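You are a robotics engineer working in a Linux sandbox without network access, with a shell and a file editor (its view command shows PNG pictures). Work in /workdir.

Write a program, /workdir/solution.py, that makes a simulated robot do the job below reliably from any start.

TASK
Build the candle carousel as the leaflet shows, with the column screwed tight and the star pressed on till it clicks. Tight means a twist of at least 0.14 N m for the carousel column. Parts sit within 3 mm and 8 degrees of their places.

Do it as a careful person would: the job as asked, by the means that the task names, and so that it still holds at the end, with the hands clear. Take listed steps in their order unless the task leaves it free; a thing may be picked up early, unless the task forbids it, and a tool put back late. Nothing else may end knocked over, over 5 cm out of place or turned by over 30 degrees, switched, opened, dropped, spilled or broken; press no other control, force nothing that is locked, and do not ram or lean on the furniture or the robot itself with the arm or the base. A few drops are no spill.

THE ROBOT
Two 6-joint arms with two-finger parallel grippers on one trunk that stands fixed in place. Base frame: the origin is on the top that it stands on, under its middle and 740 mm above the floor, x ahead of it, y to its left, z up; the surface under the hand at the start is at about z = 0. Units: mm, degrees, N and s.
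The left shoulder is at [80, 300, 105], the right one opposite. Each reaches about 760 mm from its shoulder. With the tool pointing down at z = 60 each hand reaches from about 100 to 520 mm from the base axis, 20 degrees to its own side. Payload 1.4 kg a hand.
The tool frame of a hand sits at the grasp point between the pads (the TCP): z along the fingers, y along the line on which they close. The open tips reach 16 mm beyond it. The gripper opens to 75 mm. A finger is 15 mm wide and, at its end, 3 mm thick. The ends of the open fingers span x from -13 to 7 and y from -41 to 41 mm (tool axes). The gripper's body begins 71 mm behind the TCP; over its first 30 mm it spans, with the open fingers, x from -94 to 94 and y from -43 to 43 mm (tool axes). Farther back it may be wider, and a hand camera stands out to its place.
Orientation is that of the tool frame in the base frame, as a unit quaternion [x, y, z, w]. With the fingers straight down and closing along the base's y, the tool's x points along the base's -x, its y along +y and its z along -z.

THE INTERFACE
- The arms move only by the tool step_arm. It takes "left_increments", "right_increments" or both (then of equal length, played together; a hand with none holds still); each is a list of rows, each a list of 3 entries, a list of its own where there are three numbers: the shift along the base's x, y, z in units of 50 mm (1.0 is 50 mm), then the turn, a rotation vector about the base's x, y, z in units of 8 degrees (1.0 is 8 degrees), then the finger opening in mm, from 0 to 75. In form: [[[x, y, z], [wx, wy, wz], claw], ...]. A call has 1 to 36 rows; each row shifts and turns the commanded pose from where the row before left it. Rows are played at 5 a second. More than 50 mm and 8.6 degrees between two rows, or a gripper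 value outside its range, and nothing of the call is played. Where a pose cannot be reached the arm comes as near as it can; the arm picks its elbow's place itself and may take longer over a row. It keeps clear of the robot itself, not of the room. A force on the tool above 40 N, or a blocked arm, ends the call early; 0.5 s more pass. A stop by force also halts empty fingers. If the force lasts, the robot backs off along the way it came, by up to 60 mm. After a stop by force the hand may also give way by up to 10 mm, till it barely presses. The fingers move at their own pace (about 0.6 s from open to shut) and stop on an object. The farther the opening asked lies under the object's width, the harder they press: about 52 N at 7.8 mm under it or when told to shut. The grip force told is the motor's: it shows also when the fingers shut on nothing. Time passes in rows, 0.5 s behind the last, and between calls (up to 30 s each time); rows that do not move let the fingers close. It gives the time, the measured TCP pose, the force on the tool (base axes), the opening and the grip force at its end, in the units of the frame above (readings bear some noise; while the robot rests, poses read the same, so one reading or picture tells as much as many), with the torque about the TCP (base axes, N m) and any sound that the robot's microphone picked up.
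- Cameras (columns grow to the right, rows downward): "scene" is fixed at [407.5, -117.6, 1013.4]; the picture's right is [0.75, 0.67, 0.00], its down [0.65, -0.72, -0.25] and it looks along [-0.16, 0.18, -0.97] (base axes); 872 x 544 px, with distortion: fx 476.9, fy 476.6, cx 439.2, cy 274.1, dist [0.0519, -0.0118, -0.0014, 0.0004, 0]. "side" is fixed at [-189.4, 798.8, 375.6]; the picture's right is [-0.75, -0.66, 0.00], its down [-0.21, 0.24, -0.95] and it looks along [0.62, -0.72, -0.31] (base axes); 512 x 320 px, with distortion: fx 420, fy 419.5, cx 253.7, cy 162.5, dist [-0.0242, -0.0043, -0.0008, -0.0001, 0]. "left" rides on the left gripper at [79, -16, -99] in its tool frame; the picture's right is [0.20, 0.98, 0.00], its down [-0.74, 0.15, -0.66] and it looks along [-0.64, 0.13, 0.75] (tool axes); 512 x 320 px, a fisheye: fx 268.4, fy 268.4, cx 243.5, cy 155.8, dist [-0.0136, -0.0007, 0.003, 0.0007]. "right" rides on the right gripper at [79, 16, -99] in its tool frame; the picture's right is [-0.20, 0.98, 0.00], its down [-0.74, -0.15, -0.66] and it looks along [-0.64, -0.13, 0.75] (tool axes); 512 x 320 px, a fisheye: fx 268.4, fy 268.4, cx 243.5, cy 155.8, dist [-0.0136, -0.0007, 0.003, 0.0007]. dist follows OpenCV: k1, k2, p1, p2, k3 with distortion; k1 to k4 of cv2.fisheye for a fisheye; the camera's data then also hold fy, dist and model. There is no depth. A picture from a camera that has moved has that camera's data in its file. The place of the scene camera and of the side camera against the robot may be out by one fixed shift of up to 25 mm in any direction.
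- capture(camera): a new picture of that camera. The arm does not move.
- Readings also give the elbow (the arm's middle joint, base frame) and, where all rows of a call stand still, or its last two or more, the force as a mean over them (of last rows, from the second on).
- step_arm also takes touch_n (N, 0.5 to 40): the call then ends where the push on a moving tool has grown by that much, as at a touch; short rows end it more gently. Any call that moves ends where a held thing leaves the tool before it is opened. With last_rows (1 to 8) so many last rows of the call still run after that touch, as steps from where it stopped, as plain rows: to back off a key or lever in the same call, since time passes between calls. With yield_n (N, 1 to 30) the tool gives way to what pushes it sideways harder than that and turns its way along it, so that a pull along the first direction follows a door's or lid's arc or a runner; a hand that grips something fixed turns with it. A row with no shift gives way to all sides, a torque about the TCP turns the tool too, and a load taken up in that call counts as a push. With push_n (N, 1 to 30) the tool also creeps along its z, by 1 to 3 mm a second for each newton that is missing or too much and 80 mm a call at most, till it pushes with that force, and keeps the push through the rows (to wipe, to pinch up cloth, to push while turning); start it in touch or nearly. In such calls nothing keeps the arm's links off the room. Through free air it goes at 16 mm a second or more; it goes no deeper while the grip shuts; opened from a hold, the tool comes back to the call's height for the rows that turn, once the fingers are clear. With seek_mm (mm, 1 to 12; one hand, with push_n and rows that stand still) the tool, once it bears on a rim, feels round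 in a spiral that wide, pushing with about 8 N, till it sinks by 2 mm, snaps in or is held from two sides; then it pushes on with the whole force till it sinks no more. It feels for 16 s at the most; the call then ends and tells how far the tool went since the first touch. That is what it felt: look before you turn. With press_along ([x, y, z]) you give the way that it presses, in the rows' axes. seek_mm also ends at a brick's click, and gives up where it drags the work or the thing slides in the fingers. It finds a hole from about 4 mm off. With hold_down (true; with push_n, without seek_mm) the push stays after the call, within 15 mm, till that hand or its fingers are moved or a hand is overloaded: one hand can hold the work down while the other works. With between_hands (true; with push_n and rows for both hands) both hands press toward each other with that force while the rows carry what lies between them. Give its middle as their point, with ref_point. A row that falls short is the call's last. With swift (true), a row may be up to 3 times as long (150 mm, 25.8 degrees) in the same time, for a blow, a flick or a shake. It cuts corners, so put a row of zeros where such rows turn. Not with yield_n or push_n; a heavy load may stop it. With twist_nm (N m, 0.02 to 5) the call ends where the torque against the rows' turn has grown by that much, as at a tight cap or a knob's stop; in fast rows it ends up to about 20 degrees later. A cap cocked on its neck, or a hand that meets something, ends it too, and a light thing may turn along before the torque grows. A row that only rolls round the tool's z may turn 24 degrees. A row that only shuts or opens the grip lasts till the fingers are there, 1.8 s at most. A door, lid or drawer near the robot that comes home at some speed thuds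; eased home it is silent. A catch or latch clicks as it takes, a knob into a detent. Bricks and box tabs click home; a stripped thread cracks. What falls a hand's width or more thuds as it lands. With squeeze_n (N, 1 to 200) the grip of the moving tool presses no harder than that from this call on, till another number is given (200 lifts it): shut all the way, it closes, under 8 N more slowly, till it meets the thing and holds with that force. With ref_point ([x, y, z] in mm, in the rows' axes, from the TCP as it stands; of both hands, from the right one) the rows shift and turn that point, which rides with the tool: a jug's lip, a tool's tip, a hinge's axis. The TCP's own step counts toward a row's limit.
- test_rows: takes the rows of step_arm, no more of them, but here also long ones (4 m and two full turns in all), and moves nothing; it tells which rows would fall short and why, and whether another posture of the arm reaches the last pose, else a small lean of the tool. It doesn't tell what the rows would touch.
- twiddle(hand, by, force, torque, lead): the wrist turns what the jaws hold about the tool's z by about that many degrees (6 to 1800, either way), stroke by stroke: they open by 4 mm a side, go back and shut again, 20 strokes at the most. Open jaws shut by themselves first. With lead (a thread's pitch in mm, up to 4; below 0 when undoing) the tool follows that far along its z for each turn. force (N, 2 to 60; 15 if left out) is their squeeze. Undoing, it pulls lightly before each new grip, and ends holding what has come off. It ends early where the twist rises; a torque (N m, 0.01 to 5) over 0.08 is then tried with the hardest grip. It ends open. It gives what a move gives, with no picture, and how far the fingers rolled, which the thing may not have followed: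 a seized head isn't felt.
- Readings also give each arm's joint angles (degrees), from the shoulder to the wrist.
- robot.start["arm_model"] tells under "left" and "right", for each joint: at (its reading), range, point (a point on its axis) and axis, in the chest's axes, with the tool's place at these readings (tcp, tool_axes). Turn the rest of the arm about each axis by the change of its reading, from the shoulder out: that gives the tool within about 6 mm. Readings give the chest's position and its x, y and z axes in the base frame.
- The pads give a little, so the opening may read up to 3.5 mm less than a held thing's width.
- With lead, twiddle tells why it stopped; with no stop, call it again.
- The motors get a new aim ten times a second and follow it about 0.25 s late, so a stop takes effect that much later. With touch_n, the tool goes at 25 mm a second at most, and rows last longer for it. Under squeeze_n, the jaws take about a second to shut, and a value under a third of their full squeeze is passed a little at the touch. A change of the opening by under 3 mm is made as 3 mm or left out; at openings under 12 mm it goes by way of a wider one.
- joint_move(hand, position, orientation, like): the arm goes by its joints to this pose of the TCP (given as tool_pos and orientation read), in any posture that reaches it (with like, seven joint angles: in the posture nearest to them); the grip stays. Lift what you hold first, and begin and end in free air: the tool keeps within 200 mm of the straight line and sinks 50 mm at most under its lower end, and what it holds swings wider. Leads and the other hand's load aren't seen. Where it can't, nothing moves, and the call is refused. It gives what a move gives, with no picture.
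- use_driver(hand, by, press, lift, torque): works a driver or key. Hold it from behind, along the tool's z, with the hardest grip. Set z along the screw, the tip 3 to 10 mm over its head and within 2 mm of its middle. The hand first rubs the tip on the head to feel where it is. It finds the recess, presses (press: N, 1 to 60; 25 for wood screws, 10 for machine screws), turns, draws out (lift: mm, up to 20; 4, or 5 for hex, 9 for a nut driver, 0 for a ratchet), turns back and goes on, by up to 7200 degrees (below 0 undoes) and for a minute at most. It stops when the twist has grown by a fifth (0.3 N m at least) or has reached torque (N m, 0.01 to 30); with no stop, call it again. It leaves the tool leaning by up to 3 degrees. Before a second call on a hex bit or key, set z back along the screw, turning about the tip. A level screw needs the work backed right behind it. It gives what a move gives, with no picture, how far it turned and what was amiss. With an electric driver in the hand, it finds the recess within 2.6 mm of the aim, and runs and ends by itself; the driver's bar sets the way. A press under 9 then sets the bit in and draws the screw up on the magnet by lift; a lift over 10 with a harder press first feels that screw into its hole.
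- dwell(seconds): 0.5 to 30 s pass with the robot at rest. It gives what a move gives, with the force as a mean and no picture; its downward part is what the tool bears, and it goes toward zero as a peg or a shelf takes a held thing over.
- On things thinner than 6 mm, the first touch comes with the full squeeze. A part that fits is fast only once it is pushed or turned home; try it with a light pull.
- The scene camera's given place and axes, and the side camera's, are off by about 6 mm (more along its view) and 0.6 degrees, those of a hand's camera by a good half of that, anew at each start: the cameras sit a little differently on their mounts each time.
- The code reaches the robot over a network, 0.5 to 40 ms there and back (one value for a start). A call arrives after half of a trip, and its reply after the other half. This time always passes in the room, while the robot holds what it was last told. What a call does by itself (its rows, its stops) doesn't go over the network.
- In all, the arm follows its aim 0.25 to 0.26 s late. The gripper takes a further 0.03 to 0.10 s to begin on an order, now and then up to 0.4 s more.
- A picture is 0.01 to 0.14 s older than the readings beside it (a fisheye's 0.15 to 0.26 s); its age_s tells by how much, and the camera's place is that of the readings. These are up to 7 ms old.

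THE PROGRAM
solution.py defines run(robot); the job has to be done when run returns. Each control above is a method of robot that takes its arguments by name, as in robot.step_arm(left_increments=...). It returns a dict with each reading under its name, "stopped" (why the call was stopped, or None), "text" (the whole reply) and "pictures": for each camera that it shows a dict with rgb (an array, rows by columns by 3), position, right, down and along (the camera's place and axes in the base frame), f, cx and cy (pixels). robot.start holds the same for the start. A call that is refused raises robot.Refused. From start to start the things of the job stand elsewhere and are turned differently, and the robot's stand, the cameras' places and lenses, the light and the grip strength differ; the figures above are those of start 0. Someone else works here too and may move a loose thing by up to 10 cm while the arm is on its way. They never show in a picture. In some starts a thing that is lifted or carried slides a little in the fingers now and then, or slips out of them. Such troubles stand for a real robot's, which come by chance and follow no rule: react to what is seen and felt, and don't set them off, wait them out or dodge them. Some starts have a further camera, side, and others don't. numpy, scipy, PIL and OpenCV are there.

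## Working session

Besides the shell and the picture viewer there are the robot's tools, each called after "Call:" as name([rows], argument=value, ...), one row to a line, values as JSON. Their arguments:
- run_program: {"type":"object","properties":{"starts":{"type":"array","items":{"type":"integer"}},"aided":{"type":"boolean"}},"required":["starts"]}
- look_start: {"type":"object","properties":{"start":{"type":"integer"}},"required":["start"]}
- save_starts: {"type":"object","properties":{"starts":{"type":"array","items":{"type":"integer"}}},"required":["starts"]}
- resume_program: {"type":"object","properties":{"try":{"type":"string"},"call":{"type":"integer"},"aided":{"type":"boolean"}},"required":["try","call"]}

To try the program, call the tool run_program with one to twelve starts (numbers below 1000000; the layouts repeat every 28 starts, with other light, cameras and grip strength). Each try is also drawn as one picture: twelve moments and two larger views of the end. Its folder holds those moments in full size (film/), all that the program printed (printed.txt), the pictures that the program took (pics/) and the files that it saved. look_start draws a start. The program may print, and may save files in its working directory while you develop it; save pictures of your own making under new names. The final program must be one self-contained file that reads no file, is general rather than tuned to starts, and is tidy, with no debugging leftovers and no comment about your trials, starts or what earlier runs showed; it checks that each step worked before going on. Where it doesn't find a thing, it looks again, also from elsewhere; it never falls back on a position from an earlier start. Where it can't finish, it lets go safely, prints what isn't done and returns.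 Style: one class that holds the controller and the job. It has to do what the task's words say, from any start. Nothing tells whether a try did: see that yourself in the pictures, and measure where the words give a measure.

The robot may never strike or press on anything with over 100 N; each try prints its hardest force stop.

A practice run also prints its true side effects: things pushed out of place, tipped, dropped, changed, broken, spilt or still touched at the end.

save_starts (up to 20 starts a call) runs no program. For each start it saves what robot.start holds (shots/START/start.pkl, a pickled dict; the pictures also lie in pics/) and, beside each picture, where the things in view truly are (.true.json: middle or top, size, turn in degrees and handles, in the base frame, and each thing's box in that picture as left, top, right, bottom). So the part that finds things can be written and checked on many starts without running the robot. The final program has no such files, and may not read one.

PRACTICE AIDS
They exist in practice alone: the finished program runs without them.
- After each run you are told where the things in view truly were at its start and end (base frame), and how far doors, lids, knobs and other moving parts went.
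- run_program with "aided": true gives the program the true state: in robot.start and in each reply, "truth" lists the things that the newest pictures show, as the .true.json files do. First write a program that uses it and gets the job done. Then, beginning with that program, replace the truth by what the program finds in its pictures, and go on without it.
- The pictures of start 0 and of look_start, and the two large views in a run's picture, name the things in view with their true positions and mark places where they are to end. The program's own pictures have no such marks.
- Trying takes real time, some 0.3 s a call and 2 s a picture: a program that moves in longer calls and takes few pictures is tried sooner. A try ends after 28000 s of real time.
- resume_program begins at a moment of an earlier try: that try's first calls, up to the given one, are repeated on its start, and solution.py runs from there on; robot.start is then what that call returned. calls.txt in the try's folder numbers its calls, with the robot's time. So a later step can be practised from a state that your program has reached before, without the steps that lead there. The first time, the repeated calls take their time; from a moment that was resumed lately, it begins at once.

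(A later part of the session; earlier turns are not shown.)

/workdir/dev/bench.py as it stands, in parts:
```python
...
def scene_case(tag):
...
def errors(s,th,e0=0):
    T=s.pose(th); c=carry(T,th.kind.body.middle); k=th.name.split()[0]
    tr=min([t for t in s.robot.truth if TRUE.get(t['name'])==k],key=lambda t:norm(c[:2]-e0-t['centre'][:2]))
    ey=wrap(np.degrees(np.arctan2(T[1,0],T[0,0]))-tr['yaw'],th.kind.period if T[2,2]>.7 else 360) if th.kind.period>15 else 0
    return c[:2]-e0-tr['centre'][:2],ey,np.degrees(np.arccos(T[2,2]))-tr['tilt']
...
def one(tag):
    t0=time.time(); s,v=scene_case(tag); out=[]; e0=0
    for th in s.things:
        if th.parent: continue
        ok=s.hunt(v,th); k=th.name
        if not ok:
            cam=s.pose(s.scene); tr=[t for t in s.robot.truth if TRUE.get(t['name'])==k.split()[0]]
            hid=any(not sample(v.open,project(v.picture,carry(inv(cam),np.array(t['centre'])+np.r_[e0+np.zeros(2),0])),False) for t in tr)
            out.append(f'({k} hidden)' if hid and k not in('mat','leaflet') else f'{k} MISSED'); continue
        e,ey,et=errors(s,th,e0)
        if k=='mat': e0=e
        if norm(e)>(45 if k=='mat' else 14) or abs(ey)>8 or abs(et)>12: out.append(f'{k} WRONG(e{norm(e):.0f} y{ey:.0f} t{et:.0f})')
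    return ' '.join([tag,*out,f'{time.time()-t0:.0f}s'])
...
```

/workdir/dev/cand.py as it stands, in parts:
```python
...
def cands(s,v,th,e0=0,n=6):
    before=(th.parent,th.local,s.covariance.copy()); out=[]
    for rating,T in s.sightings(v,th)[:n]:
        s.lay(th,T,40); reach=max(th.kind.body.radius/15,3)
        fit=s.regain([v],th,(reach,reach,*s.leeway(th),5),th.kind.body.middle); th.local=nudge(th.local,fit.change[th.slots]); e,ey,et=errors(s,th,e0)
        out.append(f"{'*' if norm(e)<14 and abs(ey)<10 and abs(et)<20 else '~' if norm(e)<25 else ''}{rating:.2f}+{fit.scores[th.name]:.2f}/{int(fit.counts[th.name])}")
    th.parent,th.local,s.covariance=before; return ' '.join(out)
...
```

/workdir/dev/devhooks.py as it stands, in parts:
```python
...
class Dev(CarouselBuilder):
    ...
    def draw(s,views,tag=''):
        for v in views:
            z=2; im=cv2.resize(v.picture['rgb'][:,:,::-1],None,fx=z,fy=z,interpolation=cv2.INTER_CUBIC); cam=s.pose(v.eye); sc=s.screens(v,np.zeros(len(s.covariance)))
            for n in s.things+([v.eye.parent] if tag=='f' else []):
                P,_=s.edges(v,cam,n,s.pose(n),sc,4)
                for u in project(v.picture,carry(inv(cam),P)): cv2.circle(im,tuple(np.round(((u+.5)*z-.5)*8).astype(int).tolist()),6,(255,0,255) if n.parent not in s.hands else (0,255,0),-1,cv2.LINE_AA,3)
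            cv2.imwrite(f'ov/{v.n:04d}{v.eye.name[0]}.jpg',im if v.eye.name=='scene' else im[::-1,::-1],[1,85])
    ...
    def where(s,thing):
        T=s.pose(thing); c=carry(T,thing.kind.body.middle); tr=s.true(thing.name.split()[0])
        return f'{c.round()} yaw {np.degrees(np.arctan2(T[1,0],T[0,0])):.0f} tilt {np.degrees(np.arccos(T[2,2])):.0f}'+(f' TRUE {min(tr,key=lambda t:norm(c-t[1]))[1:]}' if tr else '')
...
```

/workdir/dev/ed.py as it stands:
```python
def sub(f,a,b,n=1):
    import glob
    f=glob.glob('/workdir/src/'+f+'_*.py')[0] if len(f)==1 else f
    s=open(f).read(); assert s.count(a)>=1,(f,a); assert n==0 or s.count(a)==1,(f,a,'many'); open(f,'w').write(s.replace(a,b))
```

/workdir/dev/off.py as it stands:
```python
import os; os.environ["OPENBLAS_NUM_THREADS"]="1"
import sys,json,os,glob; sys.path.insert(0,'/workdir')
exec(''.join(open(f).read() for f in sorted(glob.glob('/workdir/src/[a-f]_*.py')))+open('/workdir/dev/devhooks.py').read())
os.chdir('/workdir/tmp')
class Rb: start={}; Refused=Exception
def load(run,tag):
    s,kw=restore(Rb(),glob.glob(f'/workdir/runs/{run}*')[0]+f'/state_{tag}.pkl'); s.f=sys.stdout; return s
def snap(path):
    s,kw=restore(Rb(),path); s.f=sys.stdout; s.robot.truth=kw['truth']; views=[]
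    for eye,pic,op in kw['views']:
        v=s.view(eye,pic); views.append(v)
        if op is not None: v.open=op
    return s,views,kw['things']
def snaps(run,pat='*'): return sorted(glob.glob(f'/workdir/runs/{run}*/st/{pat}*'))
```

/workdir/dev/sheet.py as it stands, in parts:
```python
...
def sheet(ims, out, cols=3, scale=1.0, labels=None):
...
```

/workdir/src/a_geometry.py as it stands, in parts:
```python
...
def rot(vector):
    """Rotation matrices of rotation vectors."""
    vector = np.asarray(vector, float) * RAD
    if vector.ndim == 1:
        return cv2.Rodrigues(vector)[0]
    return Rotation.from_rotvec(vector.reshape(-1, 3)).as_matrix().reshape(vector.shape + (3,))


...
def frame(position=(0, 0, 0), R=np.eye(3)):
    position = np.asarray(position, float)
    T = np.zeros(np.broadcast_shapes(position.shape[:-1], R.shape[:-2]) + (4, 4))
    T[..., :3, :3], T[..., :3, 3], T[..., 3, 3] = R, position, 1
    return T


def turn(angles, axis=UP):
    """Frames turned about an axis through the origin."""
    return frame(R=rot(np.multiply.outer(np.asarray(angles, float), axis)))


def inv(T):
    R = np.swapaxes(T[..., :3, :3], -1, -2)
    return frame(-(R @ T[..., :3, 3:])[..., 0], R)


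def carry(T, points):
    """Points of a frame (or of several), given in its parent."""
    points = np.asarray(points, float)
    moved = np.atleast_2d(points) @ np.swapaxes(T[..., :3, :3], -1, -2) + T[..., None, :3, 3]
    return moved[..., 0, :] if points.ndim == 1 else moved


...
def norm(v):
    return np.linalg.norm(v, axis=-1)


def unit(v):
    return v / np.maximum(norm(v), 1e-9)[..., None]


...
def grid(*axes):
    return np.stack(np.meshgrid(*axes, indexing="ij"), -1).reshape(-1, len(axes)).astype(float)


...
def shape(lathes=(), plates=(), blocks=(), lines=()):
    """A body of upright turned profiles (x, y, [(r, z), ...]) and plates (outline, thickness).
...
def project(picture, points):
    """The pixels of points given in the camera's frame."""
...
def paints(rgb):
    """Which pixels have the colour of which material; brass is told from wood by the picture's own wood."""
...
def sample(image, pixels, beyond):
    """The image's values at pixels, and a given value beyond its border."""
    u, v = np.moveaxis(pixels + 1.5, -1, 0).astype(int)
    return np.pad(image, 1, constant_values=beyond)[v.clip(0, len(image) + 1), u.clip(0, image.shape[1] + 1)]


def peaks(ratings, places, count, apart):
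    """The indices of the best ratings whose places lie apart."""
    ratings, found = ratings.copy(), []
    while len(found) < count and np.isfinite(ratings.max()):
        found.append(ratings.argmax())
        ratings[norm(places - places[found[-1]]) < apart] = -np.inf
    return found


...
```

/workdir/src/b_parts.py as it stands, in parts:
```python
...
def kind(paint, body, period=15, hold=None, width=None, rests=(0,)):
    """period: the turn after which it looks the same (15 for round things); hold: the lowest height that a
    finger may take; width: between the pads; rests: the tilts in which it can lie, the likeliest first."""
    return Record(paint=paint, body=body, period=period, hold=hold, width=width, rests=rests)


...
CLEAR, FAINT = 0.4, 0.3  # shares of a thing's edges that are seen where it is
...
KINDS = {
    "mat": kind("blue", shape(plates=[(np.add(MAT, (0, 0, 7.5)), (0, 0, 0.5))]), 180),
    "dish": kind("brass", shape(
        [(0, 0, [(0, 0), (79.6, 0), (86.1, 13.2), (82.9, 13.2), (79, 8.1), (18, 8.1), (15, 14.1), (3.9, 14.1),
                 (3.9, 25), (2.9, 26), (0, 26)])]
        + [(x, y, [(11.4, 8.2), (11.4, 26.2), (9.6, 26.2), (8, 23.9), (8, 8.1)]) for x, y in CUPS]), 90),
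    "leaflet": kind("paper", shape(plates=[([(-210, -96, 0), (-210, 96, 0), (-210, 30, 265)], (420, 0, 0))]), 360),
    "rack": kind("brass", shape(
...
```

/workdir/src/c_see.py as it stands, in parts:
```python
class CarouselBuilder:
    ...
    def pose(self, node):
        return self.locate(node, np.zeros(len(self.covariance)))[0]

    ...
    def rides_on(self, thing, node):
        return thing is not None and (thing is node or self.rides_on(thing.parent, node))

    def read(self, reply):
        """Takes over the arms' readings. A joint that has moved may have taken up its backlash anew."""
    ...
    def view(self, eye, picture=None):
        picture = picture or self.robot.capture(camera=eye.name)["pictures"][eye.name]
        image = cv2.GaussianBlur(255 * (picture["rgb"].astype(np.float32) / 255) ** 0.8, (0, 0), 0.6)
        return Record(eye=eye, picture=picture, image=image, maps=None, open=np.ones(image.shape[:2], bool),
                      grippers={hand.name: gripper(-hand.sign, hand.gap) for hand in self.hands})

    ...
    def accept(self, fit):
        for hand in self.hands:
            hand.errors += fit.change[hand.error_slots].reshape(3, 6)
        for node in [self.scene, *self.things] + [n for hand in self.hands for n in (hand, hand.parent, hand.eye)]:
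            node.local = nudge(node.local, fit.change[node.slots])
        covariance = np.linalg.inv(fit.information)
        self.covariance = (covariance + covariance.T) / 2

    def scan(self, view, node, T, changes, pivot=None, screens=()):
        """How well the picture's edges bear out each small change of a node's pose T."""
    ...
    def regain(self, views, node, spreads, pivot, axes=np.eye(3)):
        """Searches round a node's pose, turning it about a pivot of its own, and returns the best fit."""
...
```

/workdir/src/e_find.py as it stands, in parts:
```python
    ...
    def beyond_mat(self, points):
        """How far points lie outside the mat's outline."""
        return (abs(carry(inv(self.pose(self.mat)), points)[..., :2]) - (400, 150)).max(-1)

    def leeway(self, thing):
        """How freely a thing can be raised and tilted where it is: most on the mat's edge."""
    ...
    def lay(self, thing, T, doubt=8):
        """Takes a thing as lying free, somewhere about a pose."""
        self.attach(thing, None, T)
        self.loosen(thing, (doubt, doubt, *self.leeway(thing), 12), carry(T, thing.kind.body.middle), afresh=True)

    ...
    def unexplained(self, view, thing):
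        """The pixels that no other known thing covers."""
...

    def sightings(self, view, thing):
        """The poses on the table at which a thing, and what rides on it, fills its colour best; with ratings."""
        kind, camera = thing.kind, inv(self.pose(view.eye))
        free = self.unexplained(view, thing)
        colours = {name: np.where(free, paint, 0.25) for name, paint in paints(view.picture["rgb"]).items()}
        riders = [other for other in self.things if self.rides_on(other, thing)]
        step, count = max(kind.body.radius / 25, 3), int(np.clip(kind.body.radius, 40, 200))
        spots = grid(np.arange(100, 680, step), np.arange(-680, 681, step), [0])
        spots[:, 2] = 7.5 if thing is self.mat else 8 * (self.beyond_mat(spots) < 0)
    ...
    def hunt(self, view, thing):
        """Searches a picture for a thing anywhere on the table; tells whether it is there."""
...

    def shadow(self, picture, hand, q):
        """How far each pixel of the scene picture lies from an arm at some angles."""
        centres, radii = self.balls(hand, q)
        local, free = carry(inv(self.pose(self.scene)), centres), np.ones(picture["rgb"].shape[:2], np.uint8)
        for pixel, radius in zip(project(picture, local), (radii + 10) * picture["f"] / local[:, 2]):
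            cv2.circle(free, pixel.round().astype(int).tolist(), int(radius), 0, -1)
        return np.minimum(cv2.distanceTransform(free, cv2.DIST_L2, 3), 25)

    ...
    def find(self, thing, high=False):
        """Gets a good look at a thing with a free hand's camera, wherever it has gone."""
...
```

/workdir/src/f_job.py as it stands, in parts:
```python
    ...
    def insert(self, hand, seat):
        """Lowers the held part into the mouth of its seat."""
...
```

```bash
cd /workdir && cat > tmp/t34.py <<'P'
exec(open('/workdir/dev/bench.py').read().split("def one(")[0])
sys.path.insert(0,'/workdir/dev'); from sheet import sheet
ims=[]
for tag in ('025_start39','021_start53','021_start47','025_start35'):
    s,v=scene_case(tag); s.hunt(v,s.mat); th=s.leaflet; best=[]
    for r,T in s.sightings(v,th)[:3]:
        s.lay(th,T,40); fit=s.regain([v],th,(18,18,.02,.02,.02,5),th.kind.body.middle); best.append((fit.scores[th.name],T,fit))
    _,T,fit=max(best,key=lambda b:b[0]); s.lay(th,T,40); s.accept(fit); s.draw([v]); ims.append(cv2.imread(f'ov/{v.n:04d}s.jpg'))
sheet(ims,'/workdir/tmp/a.png',2,0.55,['39','53','47','35'])
P
python tmp/t34.py
```

```text
(no output)
```

View /workdir/tmp/a.png

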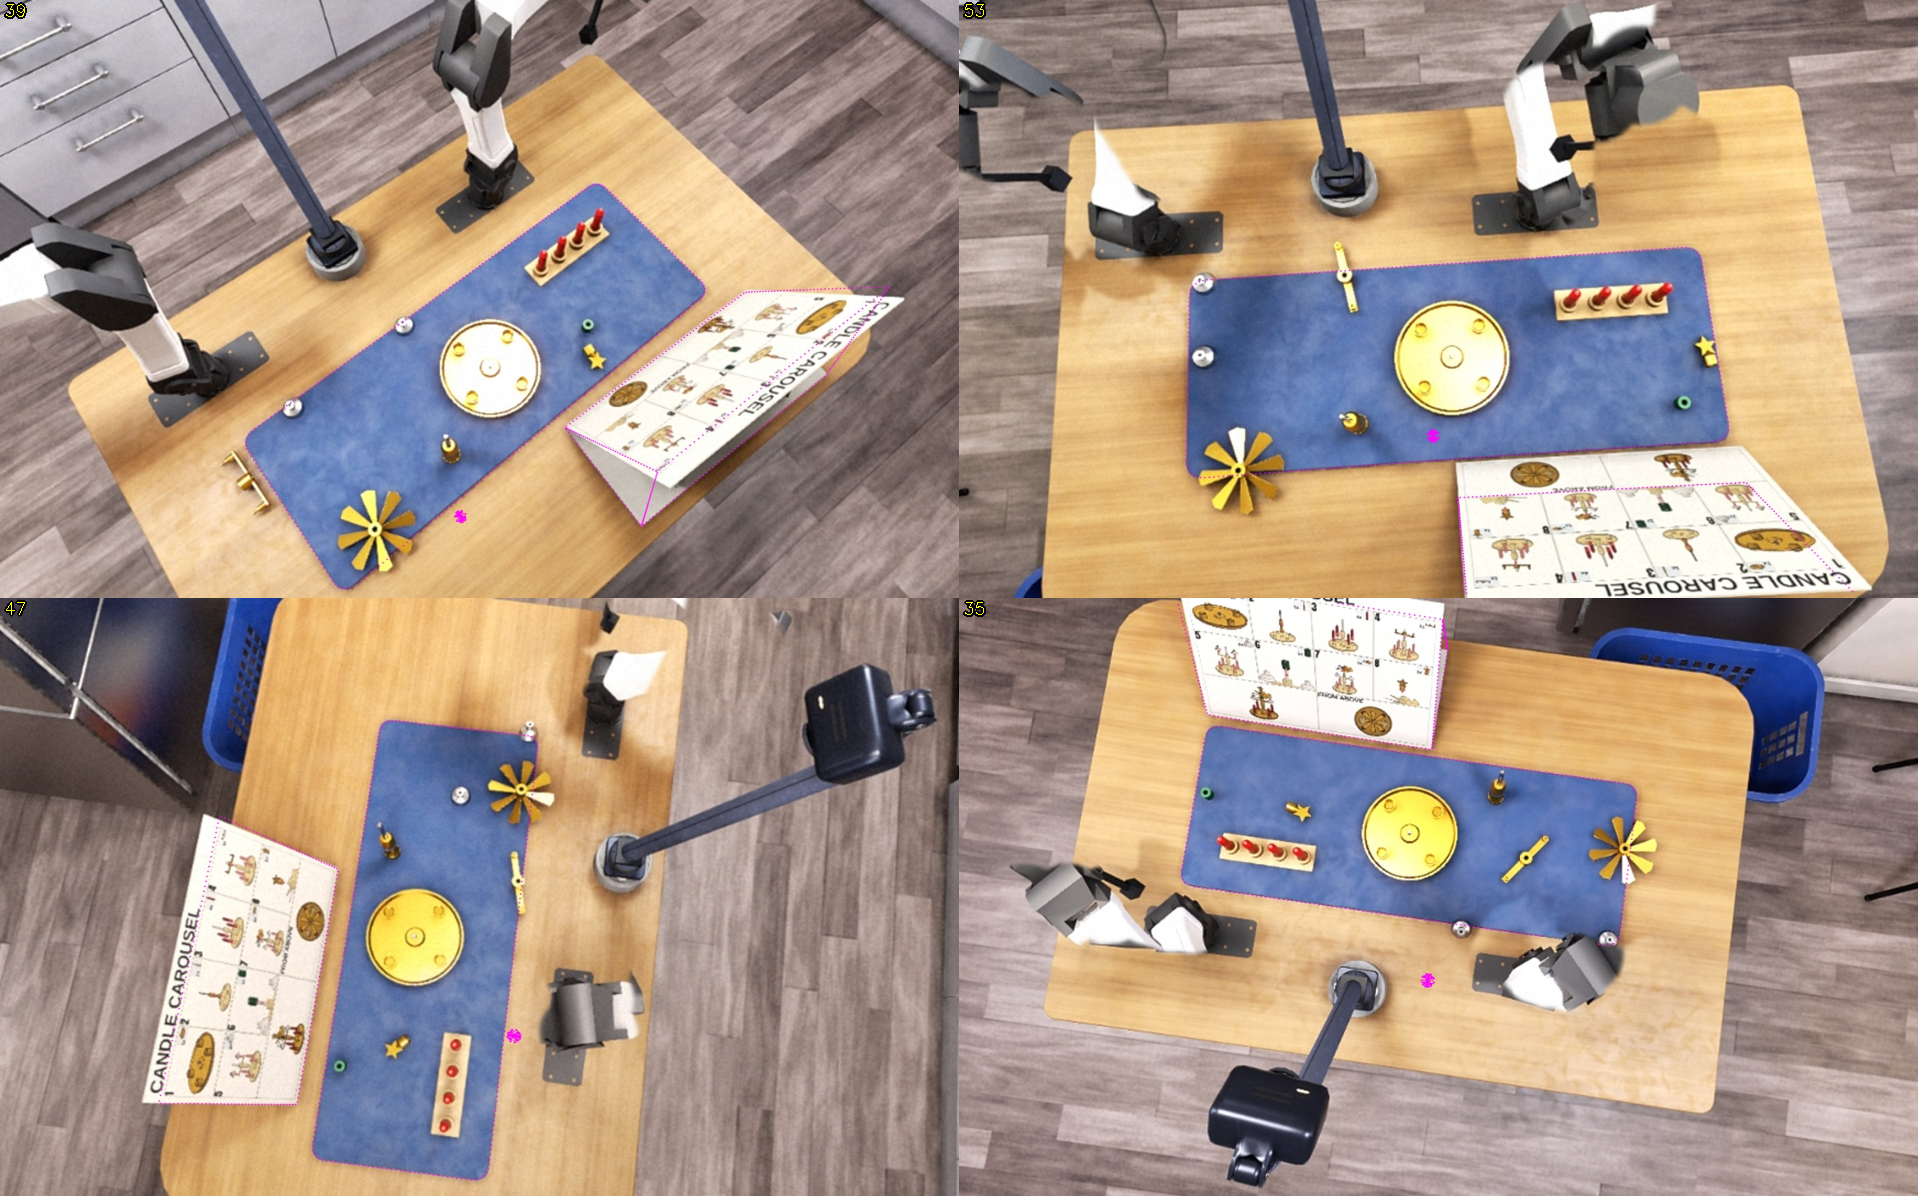

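```bash
cd /workdir && cat > tmp/t35.py <<'P'
exec(open('/workdir/dev/bench.py').read().split("def one(")[0])
C=[]
for tag in ('025_start39','021_start47','025_start28','021_start41','021_start59','025_start46','025_start30'):
    s,v=scene_case(tag); s.hunt(v,s.mat); s.hunt(v,s.dish); e0=errors(s,s.mat)[0]
    t=[t for t in s.robot.truth if 'leaflet' in t['name']][0]; T=frame((*(np.array(t['centre'][:2])+e0),0),rot((0,0,t['yaw']))); C.append((s,v,T))
print(t)
for run in (126,136,146,156):
  row=[]
  for h in (255,265,275):
    KINDS['leaflet'].body=shape(plates=[([(-210,-96,0),(210,-96,0),(210,run-96,h),(-210,run-96,h)],(0,-0.5,0.3))]); sc=[]
    for s,v,T in C:
        th=s.leaflet; s.lay(th,T,40); fit=s.regain([v],th,(8,8,.02,.02,.02,1),th.kind.body.middle); sc.append(fit.scores['leaflet'])
    row.append(f'{h}: {np.mean(sc):.2f} {np.round(sc,1)}')
  print(run,*row)
P
python tmp/t35.py
```

```text
{'name': 'carousel leaflet', 'centre': [598.0, 306.0, 133.0], 'size': [420.0, 193.0, 265.0], 'yaw': -91.0, 'tilt': 0.0}
126 255: 0.61 [0.4 0.7 0.6 0.6 0.7 0.7 0.6] 265: 0.60 [0.4 0.7 0.6 0.7 0.6 0.7 0.5] 275: 0.56 [0.4 0.6 0.6 0.6 0.5 0.7 0.5]
136 255: 0.70 [0.6 0.7 0.7 0.7 0.7 0.7 0.6] 265: 0.62 [0.5 0.7 0.6 0.7 0.7 0.7 0.5] 275: 0.58 [0.5 0.6 0.6 0.6 0.6 0.7 0.5]
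146 255: 0.65 [0.6 0.6 0.5 0.6 0.8 0.9 0.6] 265: 0.76 [0.6 0.8 0.7 0.8 0.9 0.9 0.6] 275: 0.88 [0.9 0.9 0.9 0.9 0.9 0.8 0.9]
156 255: 0.81 [0.7 0.8 0.9 0.8 0.9 0.8 0.8] 265: 0.91 [0.9 0.9 0.9 0.9 0.9 0.9 0.9] 275: 0.73 [0.6 0.7 0.7 0.7 0.7 0.9 0.7]
```

```bash
cd /workdir && python - <<'P'
exec(open('dev/ed.py').read())
sub('b','shape(plates=[([(-210, -96, 0), (-210, 96, 0), (-210, 30, 265)], (420, 0, 0))]), 360)','shape(plates=[([(-210, -96, 0), (210, -96, 0), (210, 59, 265), (-210, 59, 265)], (0, -0.5, 0.3))]), 360)')
s=open('src/e_find.py').read()
a=s.index('    def sightings'); b=s.index('    def shadow')
new='''    def probes(self, thing, rest):
        """Points just inside a resting thing and what rides on it, and just round it: colour, points and weight."""
        dice, body = np.random.default_rng(0), thing.kind.body
        count, riders = int(np.clip(body.radius, 40, 200)), [other for other in self.things if self.rides_on(other, thing)]
        skin = carry(rest, body.skin)
        walls, halo = ConvexHull(skin[:, :2]).equations, dice.choice(skin, count)
        gaps = dice.uniform(3, 3 + body.radius / 4, (count, 1))
        halo[:, :2] *= ((gaps - walls[:, 2]) / np.maximum(halo[:, :2] @ walls[:, :2].T, 1e-6)).min(1, keepdims=True)
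        probes = [(thing.kind.paint, halo, -0.5)]
        for rider in riders:
            body = rider.kind.body
            points = dice.choice(body.skin, count)
            points += unit(body.middle - points) * dice.uniform(1, 1 + body.radius / 8, (count, 1))
            probes.append((rider.kind.paint, carry(rest @ inv(self.pose(thing)) @ self.pose(rider), points), 1 / len(riders)))
        return probes

    def patches(self, view, thing):
        """The poses on the table at which a thing fills its colour best, with ratings."""
        kind, camera, free = thing.kind, inv(self.pose(view.eye)), self.unexplained(view, thing)
        colours = {name: np.where(free, paint, 0.4) for name, paint in paints(view.picture["rgb"]).items()}
        coloured = cv2.dilate(colours[kind.paint], np.ones((5, 5))) > 0.45
        step, turns = max(kind.body.radius / 25, 3), np.arange(0, 360, 15 if kind.period == 15 else 7.5)
        spots = grid(np.arange(100, 680, step), np.arange(-680, 681, step), [0])
        spots[:, 2] = 7.5 if thing is self.mat else 8 * (self.beyond_mat(spots) < 0)
        if thing is self.leaflet:
            spots, turns = spots[self.beyond_mat(spots) > 50], turns[abs(turns - 270) < 50]
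        elif thing is not self.mat and view.eye is not self.scene:
            spots = spots[norm(carry(camera, spots)) < 560]
        found = []
        for tilt in kind.rests:
            rest = turn(tilt, (1, 0, 0)) @ frame(-kind.body.middle)
            rest[2, 3] -= carry(rest, kind.body.skin)[:, 2].min()
            middles, probes = carry(camera, spots + carry(rest, kind.body.middle)), self.probes(thing, rest)
            likely = spots[(sample(coloured, project(view.picture, middles), False) | (thing is self.leaflet)) & (middles[:, 2] > 0)]
            poses, ratings = [], []
            for T in turn(turns[turns < (360 if tilt else kind.period)]):
                rating = -0.15 * (tilt != kind.rests[0])
                for paint, points, weight in probes:
                    local = likely[:, None] @ camera[:3, :3].T + carry(camera @ T, points)
                    rating += weight * sample(colours[paint], project(view.picture, local.astype(np.float32)), 0.4).mean(1)
                poses.append(frame(likely) @ T @ rest)
                ratings.append(rating)
            poses, ratings = np.concatenate(poses), np.concatenate(ratings)
            marks = carry(poses, kind.body.middle + np.diag((0, 0, 20))[1:]).reshape(-1, 6)
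            found += [(ratings[i], poses[i]) for i in peaks(ratings, marks, 30, max(3 * step, 18)) if ratings[i] > 0.2]
        return found

    def sightings(self, view, thing):
        """The few patches of a thing's colour whose edges look most like it."""
        screens, reach = self.screens(view, np.zeros(len(self.covariance))), max(thing.kind.body.radius / 15, 3)
        changes = np.random.default_rng(0).normal(size=(4000, 6)) * (reach, reach, 1, 3, 3, 4)
        return sorted(self.patches(view, thing), key=lambda patch: -patch[0] - 1.5 * self.scan(
            view, thing, patch[1], changes, carry(patch[1], thing.kind.body.middle), screens).max())[:5]

    def hunt(self, view, thing):
        """Searches a picture for a thing anywhere on the table; tells whether it is there."""
        before, finds = (thing.parent, thing.local, self.covariance.copy()), []
        last = carry(self.pose(thing), thing.kind.body.middle)
        for rating, T in self.sightings(view, thing):
            self.lay(thing, T, 40)
            reach = max(thing.kind.body.radius / 15, 3)
            fit = self.regain([view], thing, (reach, reach, *self.leeway(thing), 5), thing.kind.body.middle)
            expected = norm(carry(T, thing.kind.body.middle) - last) < 20
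            if fit.scores[thing.name] > CLEAR and fit.counts[thing.name] > min(thing.kind.body.radius, 70):
                finds.append((rating + fit.scores[thing.name] + 0.2 * expected, T, fit))
        thing.parent, thing.local, self.covariance = before
        sure, T, fit = max(finds, key=lambda find: find[0], default=(0, None, None))
        if sure < 1.05:
            return False
        self.lay(thing, T, 40)
        self.accept(fit)
        thing.lost = False
        return True

'''
open('src/e_find.py','w').write(s[:a]+new+s[b:])
sub('a','while len(found) < count and np.isfinite(ratings.max()):','while len(found) < count and np.isfinite(ratings).any():')
sub('/workdir/dev/cand.py',"norm(e)<14 and abs(ey)<10 and abs(et)<20 else '~' if norm(e)<25","norm(e)<24 and abs(ey)<10 and abs(et)<20 else '~' if norm(e)<30")
sub('/workdir/dev/cand.py',"+{fit.scores[th.name]:.2f}/{int(fit.counts[th.name])}\")","+{fit.scores[th.name]:.2f}\".replace('0.','.'))")
sub('/workdir/dev/cand.py',"n=6","n=4")
sub('/workdir/dev/bench.py',"else 14)","else 24)")
P
timeout 570 python dev/cand.py bell,leaflet,yoke
```

```text
start31 lea *.68+.87 *.62+.87 *.53+.87 *.55+.87 | yok .71+.56 .80+.46 .81+.45 .70+.56 | bel *.87+.86 ~.74+.76 ~.76+.62 ~.55+.73
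start37 lea ~.66+.69 ~.57+.69 ~.55+.69 ~.62+.68 | yok .73+.52 .88+.46 .64+.53 .75+.45 | bel *.88+.77 ~.82+.66 ~.76+.57 *.85+.79
start39 lea .73+.89 ~.63+.89 .51+.89 .62+.89 | yok .76+.54 .71+.57 .85+.40 .78+.44 | bel *.89+.71 *.88+.75 ~.75+.62 ~.80+.57
start28 lea .60+.94 .54+.94 .54+.94 .50+.94 | yok .87+.79 .75+.52 .67+.54 .66+.54 | bel .84+.79 .77+.67 .90+.86 .76+.51
start36 lea *.56+.72 *.69+.72 *.65+.72 *.52+.72 | yok *.89+.76 .76+.58 .68+.56 .67+.57 | bel *.90+.75 ~.78+.85 ~.82+.61 *.74+.75
start41 lea .64+.93 .54+.93 .50+.93 .46+.93 | yok .76+.59 .70+.63 *.89+.64 .82+.47 | bel *.93+.76 *.88+.77 ~.82+.64 ~.81+.60
start47 lea ~.76+.95 ~.67+.95 .62+.95 ~.61+.95 | yok *.86+.65 .70+.55 .68+.46 .81+.36 | bel *.95+.73 ~.81+.61 *.73+.73 ~.80+.58
start49 lea *.46+.94 *.46+.93 *.43+.94 *.40+.94 | yok .75+.54 .68+.54 .87+.32 .78+.42 | bel *.91+.73 ~.81+.55 ~.81+.56 *.78+.73
start53 lea ~.71+.78 ~.55+.80 ~.67+.78 ~.63+.77 | yok .69+.58 .74+.56 *.76+.74 .87+.32 | bel *.91+.71 *.89+.76 ~.71+.43 ~.74+.58
start59 lea *.72+.82 *.57+.84 *.56+.85 *.69+.84 | yok .74+.54 .69+.55 .85+.31 .67+.55 | bel *.93+.84 ~.81+.58 ~.79+.57 *.73+.84
start28 lea ~.61+.94 .53+.94 .50+.94 ~.39+.94 | yok .75+.53 .68+.57 .72+.39 .82+.41 | bel *.89+.83 ~.74+.61 *.90+.85 ~.70+.62
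start29 lea *.55+.94 *.42+.94 *.51+.94 *.47+.94 | yok *.86+.78 .77+.46 .80+.48 *.68+.79 | bel *.90+.73 ~.81+.55 ~.76+.57 *.66+.72
start30 lea .59+.93 .68+.93 .50+.93 .55+.93 | yok *.90+.68 .75+.60 .71+.58 .88+.32 | bel *.90+.81 *.88+.65 ~.83+.57 ~.83+.66
start32 lea ~.51+.96 ~.48+.96 ~.43+.96 ~.44+.96 | yok *.89+.77 .74+.59 .65+.60 .59+.57 | bel *.89+.79 *.79+.79 *.88+.78 ~.77+.56
start35 lea *.66+.91 *.60+.91 ~.56+.91 *.51+.91 | yok *.97+.75 *.78+.75 .74+.57 .67+.58 | bel *.86+.60 *.75+.75 ~.76+.64 ~.80+.49
start39 lea .73+.89 ~.64+.89 .63+.89 .50+.89 | yok .75+.55 .70+.56 .63+.57 .87+.43 | bel *.88+.76 ~.80+.66 *.85+.72 ~.77+.48
start46 lea *.65+.88 *.60+.88 *.51+.88 *.53+.88 | yok *.97+.72 *.88+.72 .86+.37 .76+.40 | bel *.90+.75 ~.81+.50 ~.76+.47 *.66+.75
start49 lea *.47+.94 *.44+.93 *.39+.93 *.36+.94 | yok .75+.55 .67+.53 .78+.40 .87+.33 | bel *.90+.81 *.79+.81 ~.79+.62 ~.80+.55
```

```bash
cd /workdir && ls && wc -l src/*
```

```text
__pycache__
all_truth.txt
dev
lg.sh
mk.sh
ov.sh
pics
res.sh
runs
shots
solution.py
src
start0
tmp
  352 src/a_geometry.py
  123 src/b_parts.py
  254 src/c_see.py
  257 src/d_move.py
  246 src/e_find.py
  451 src/f_job.py
 1683 total
```

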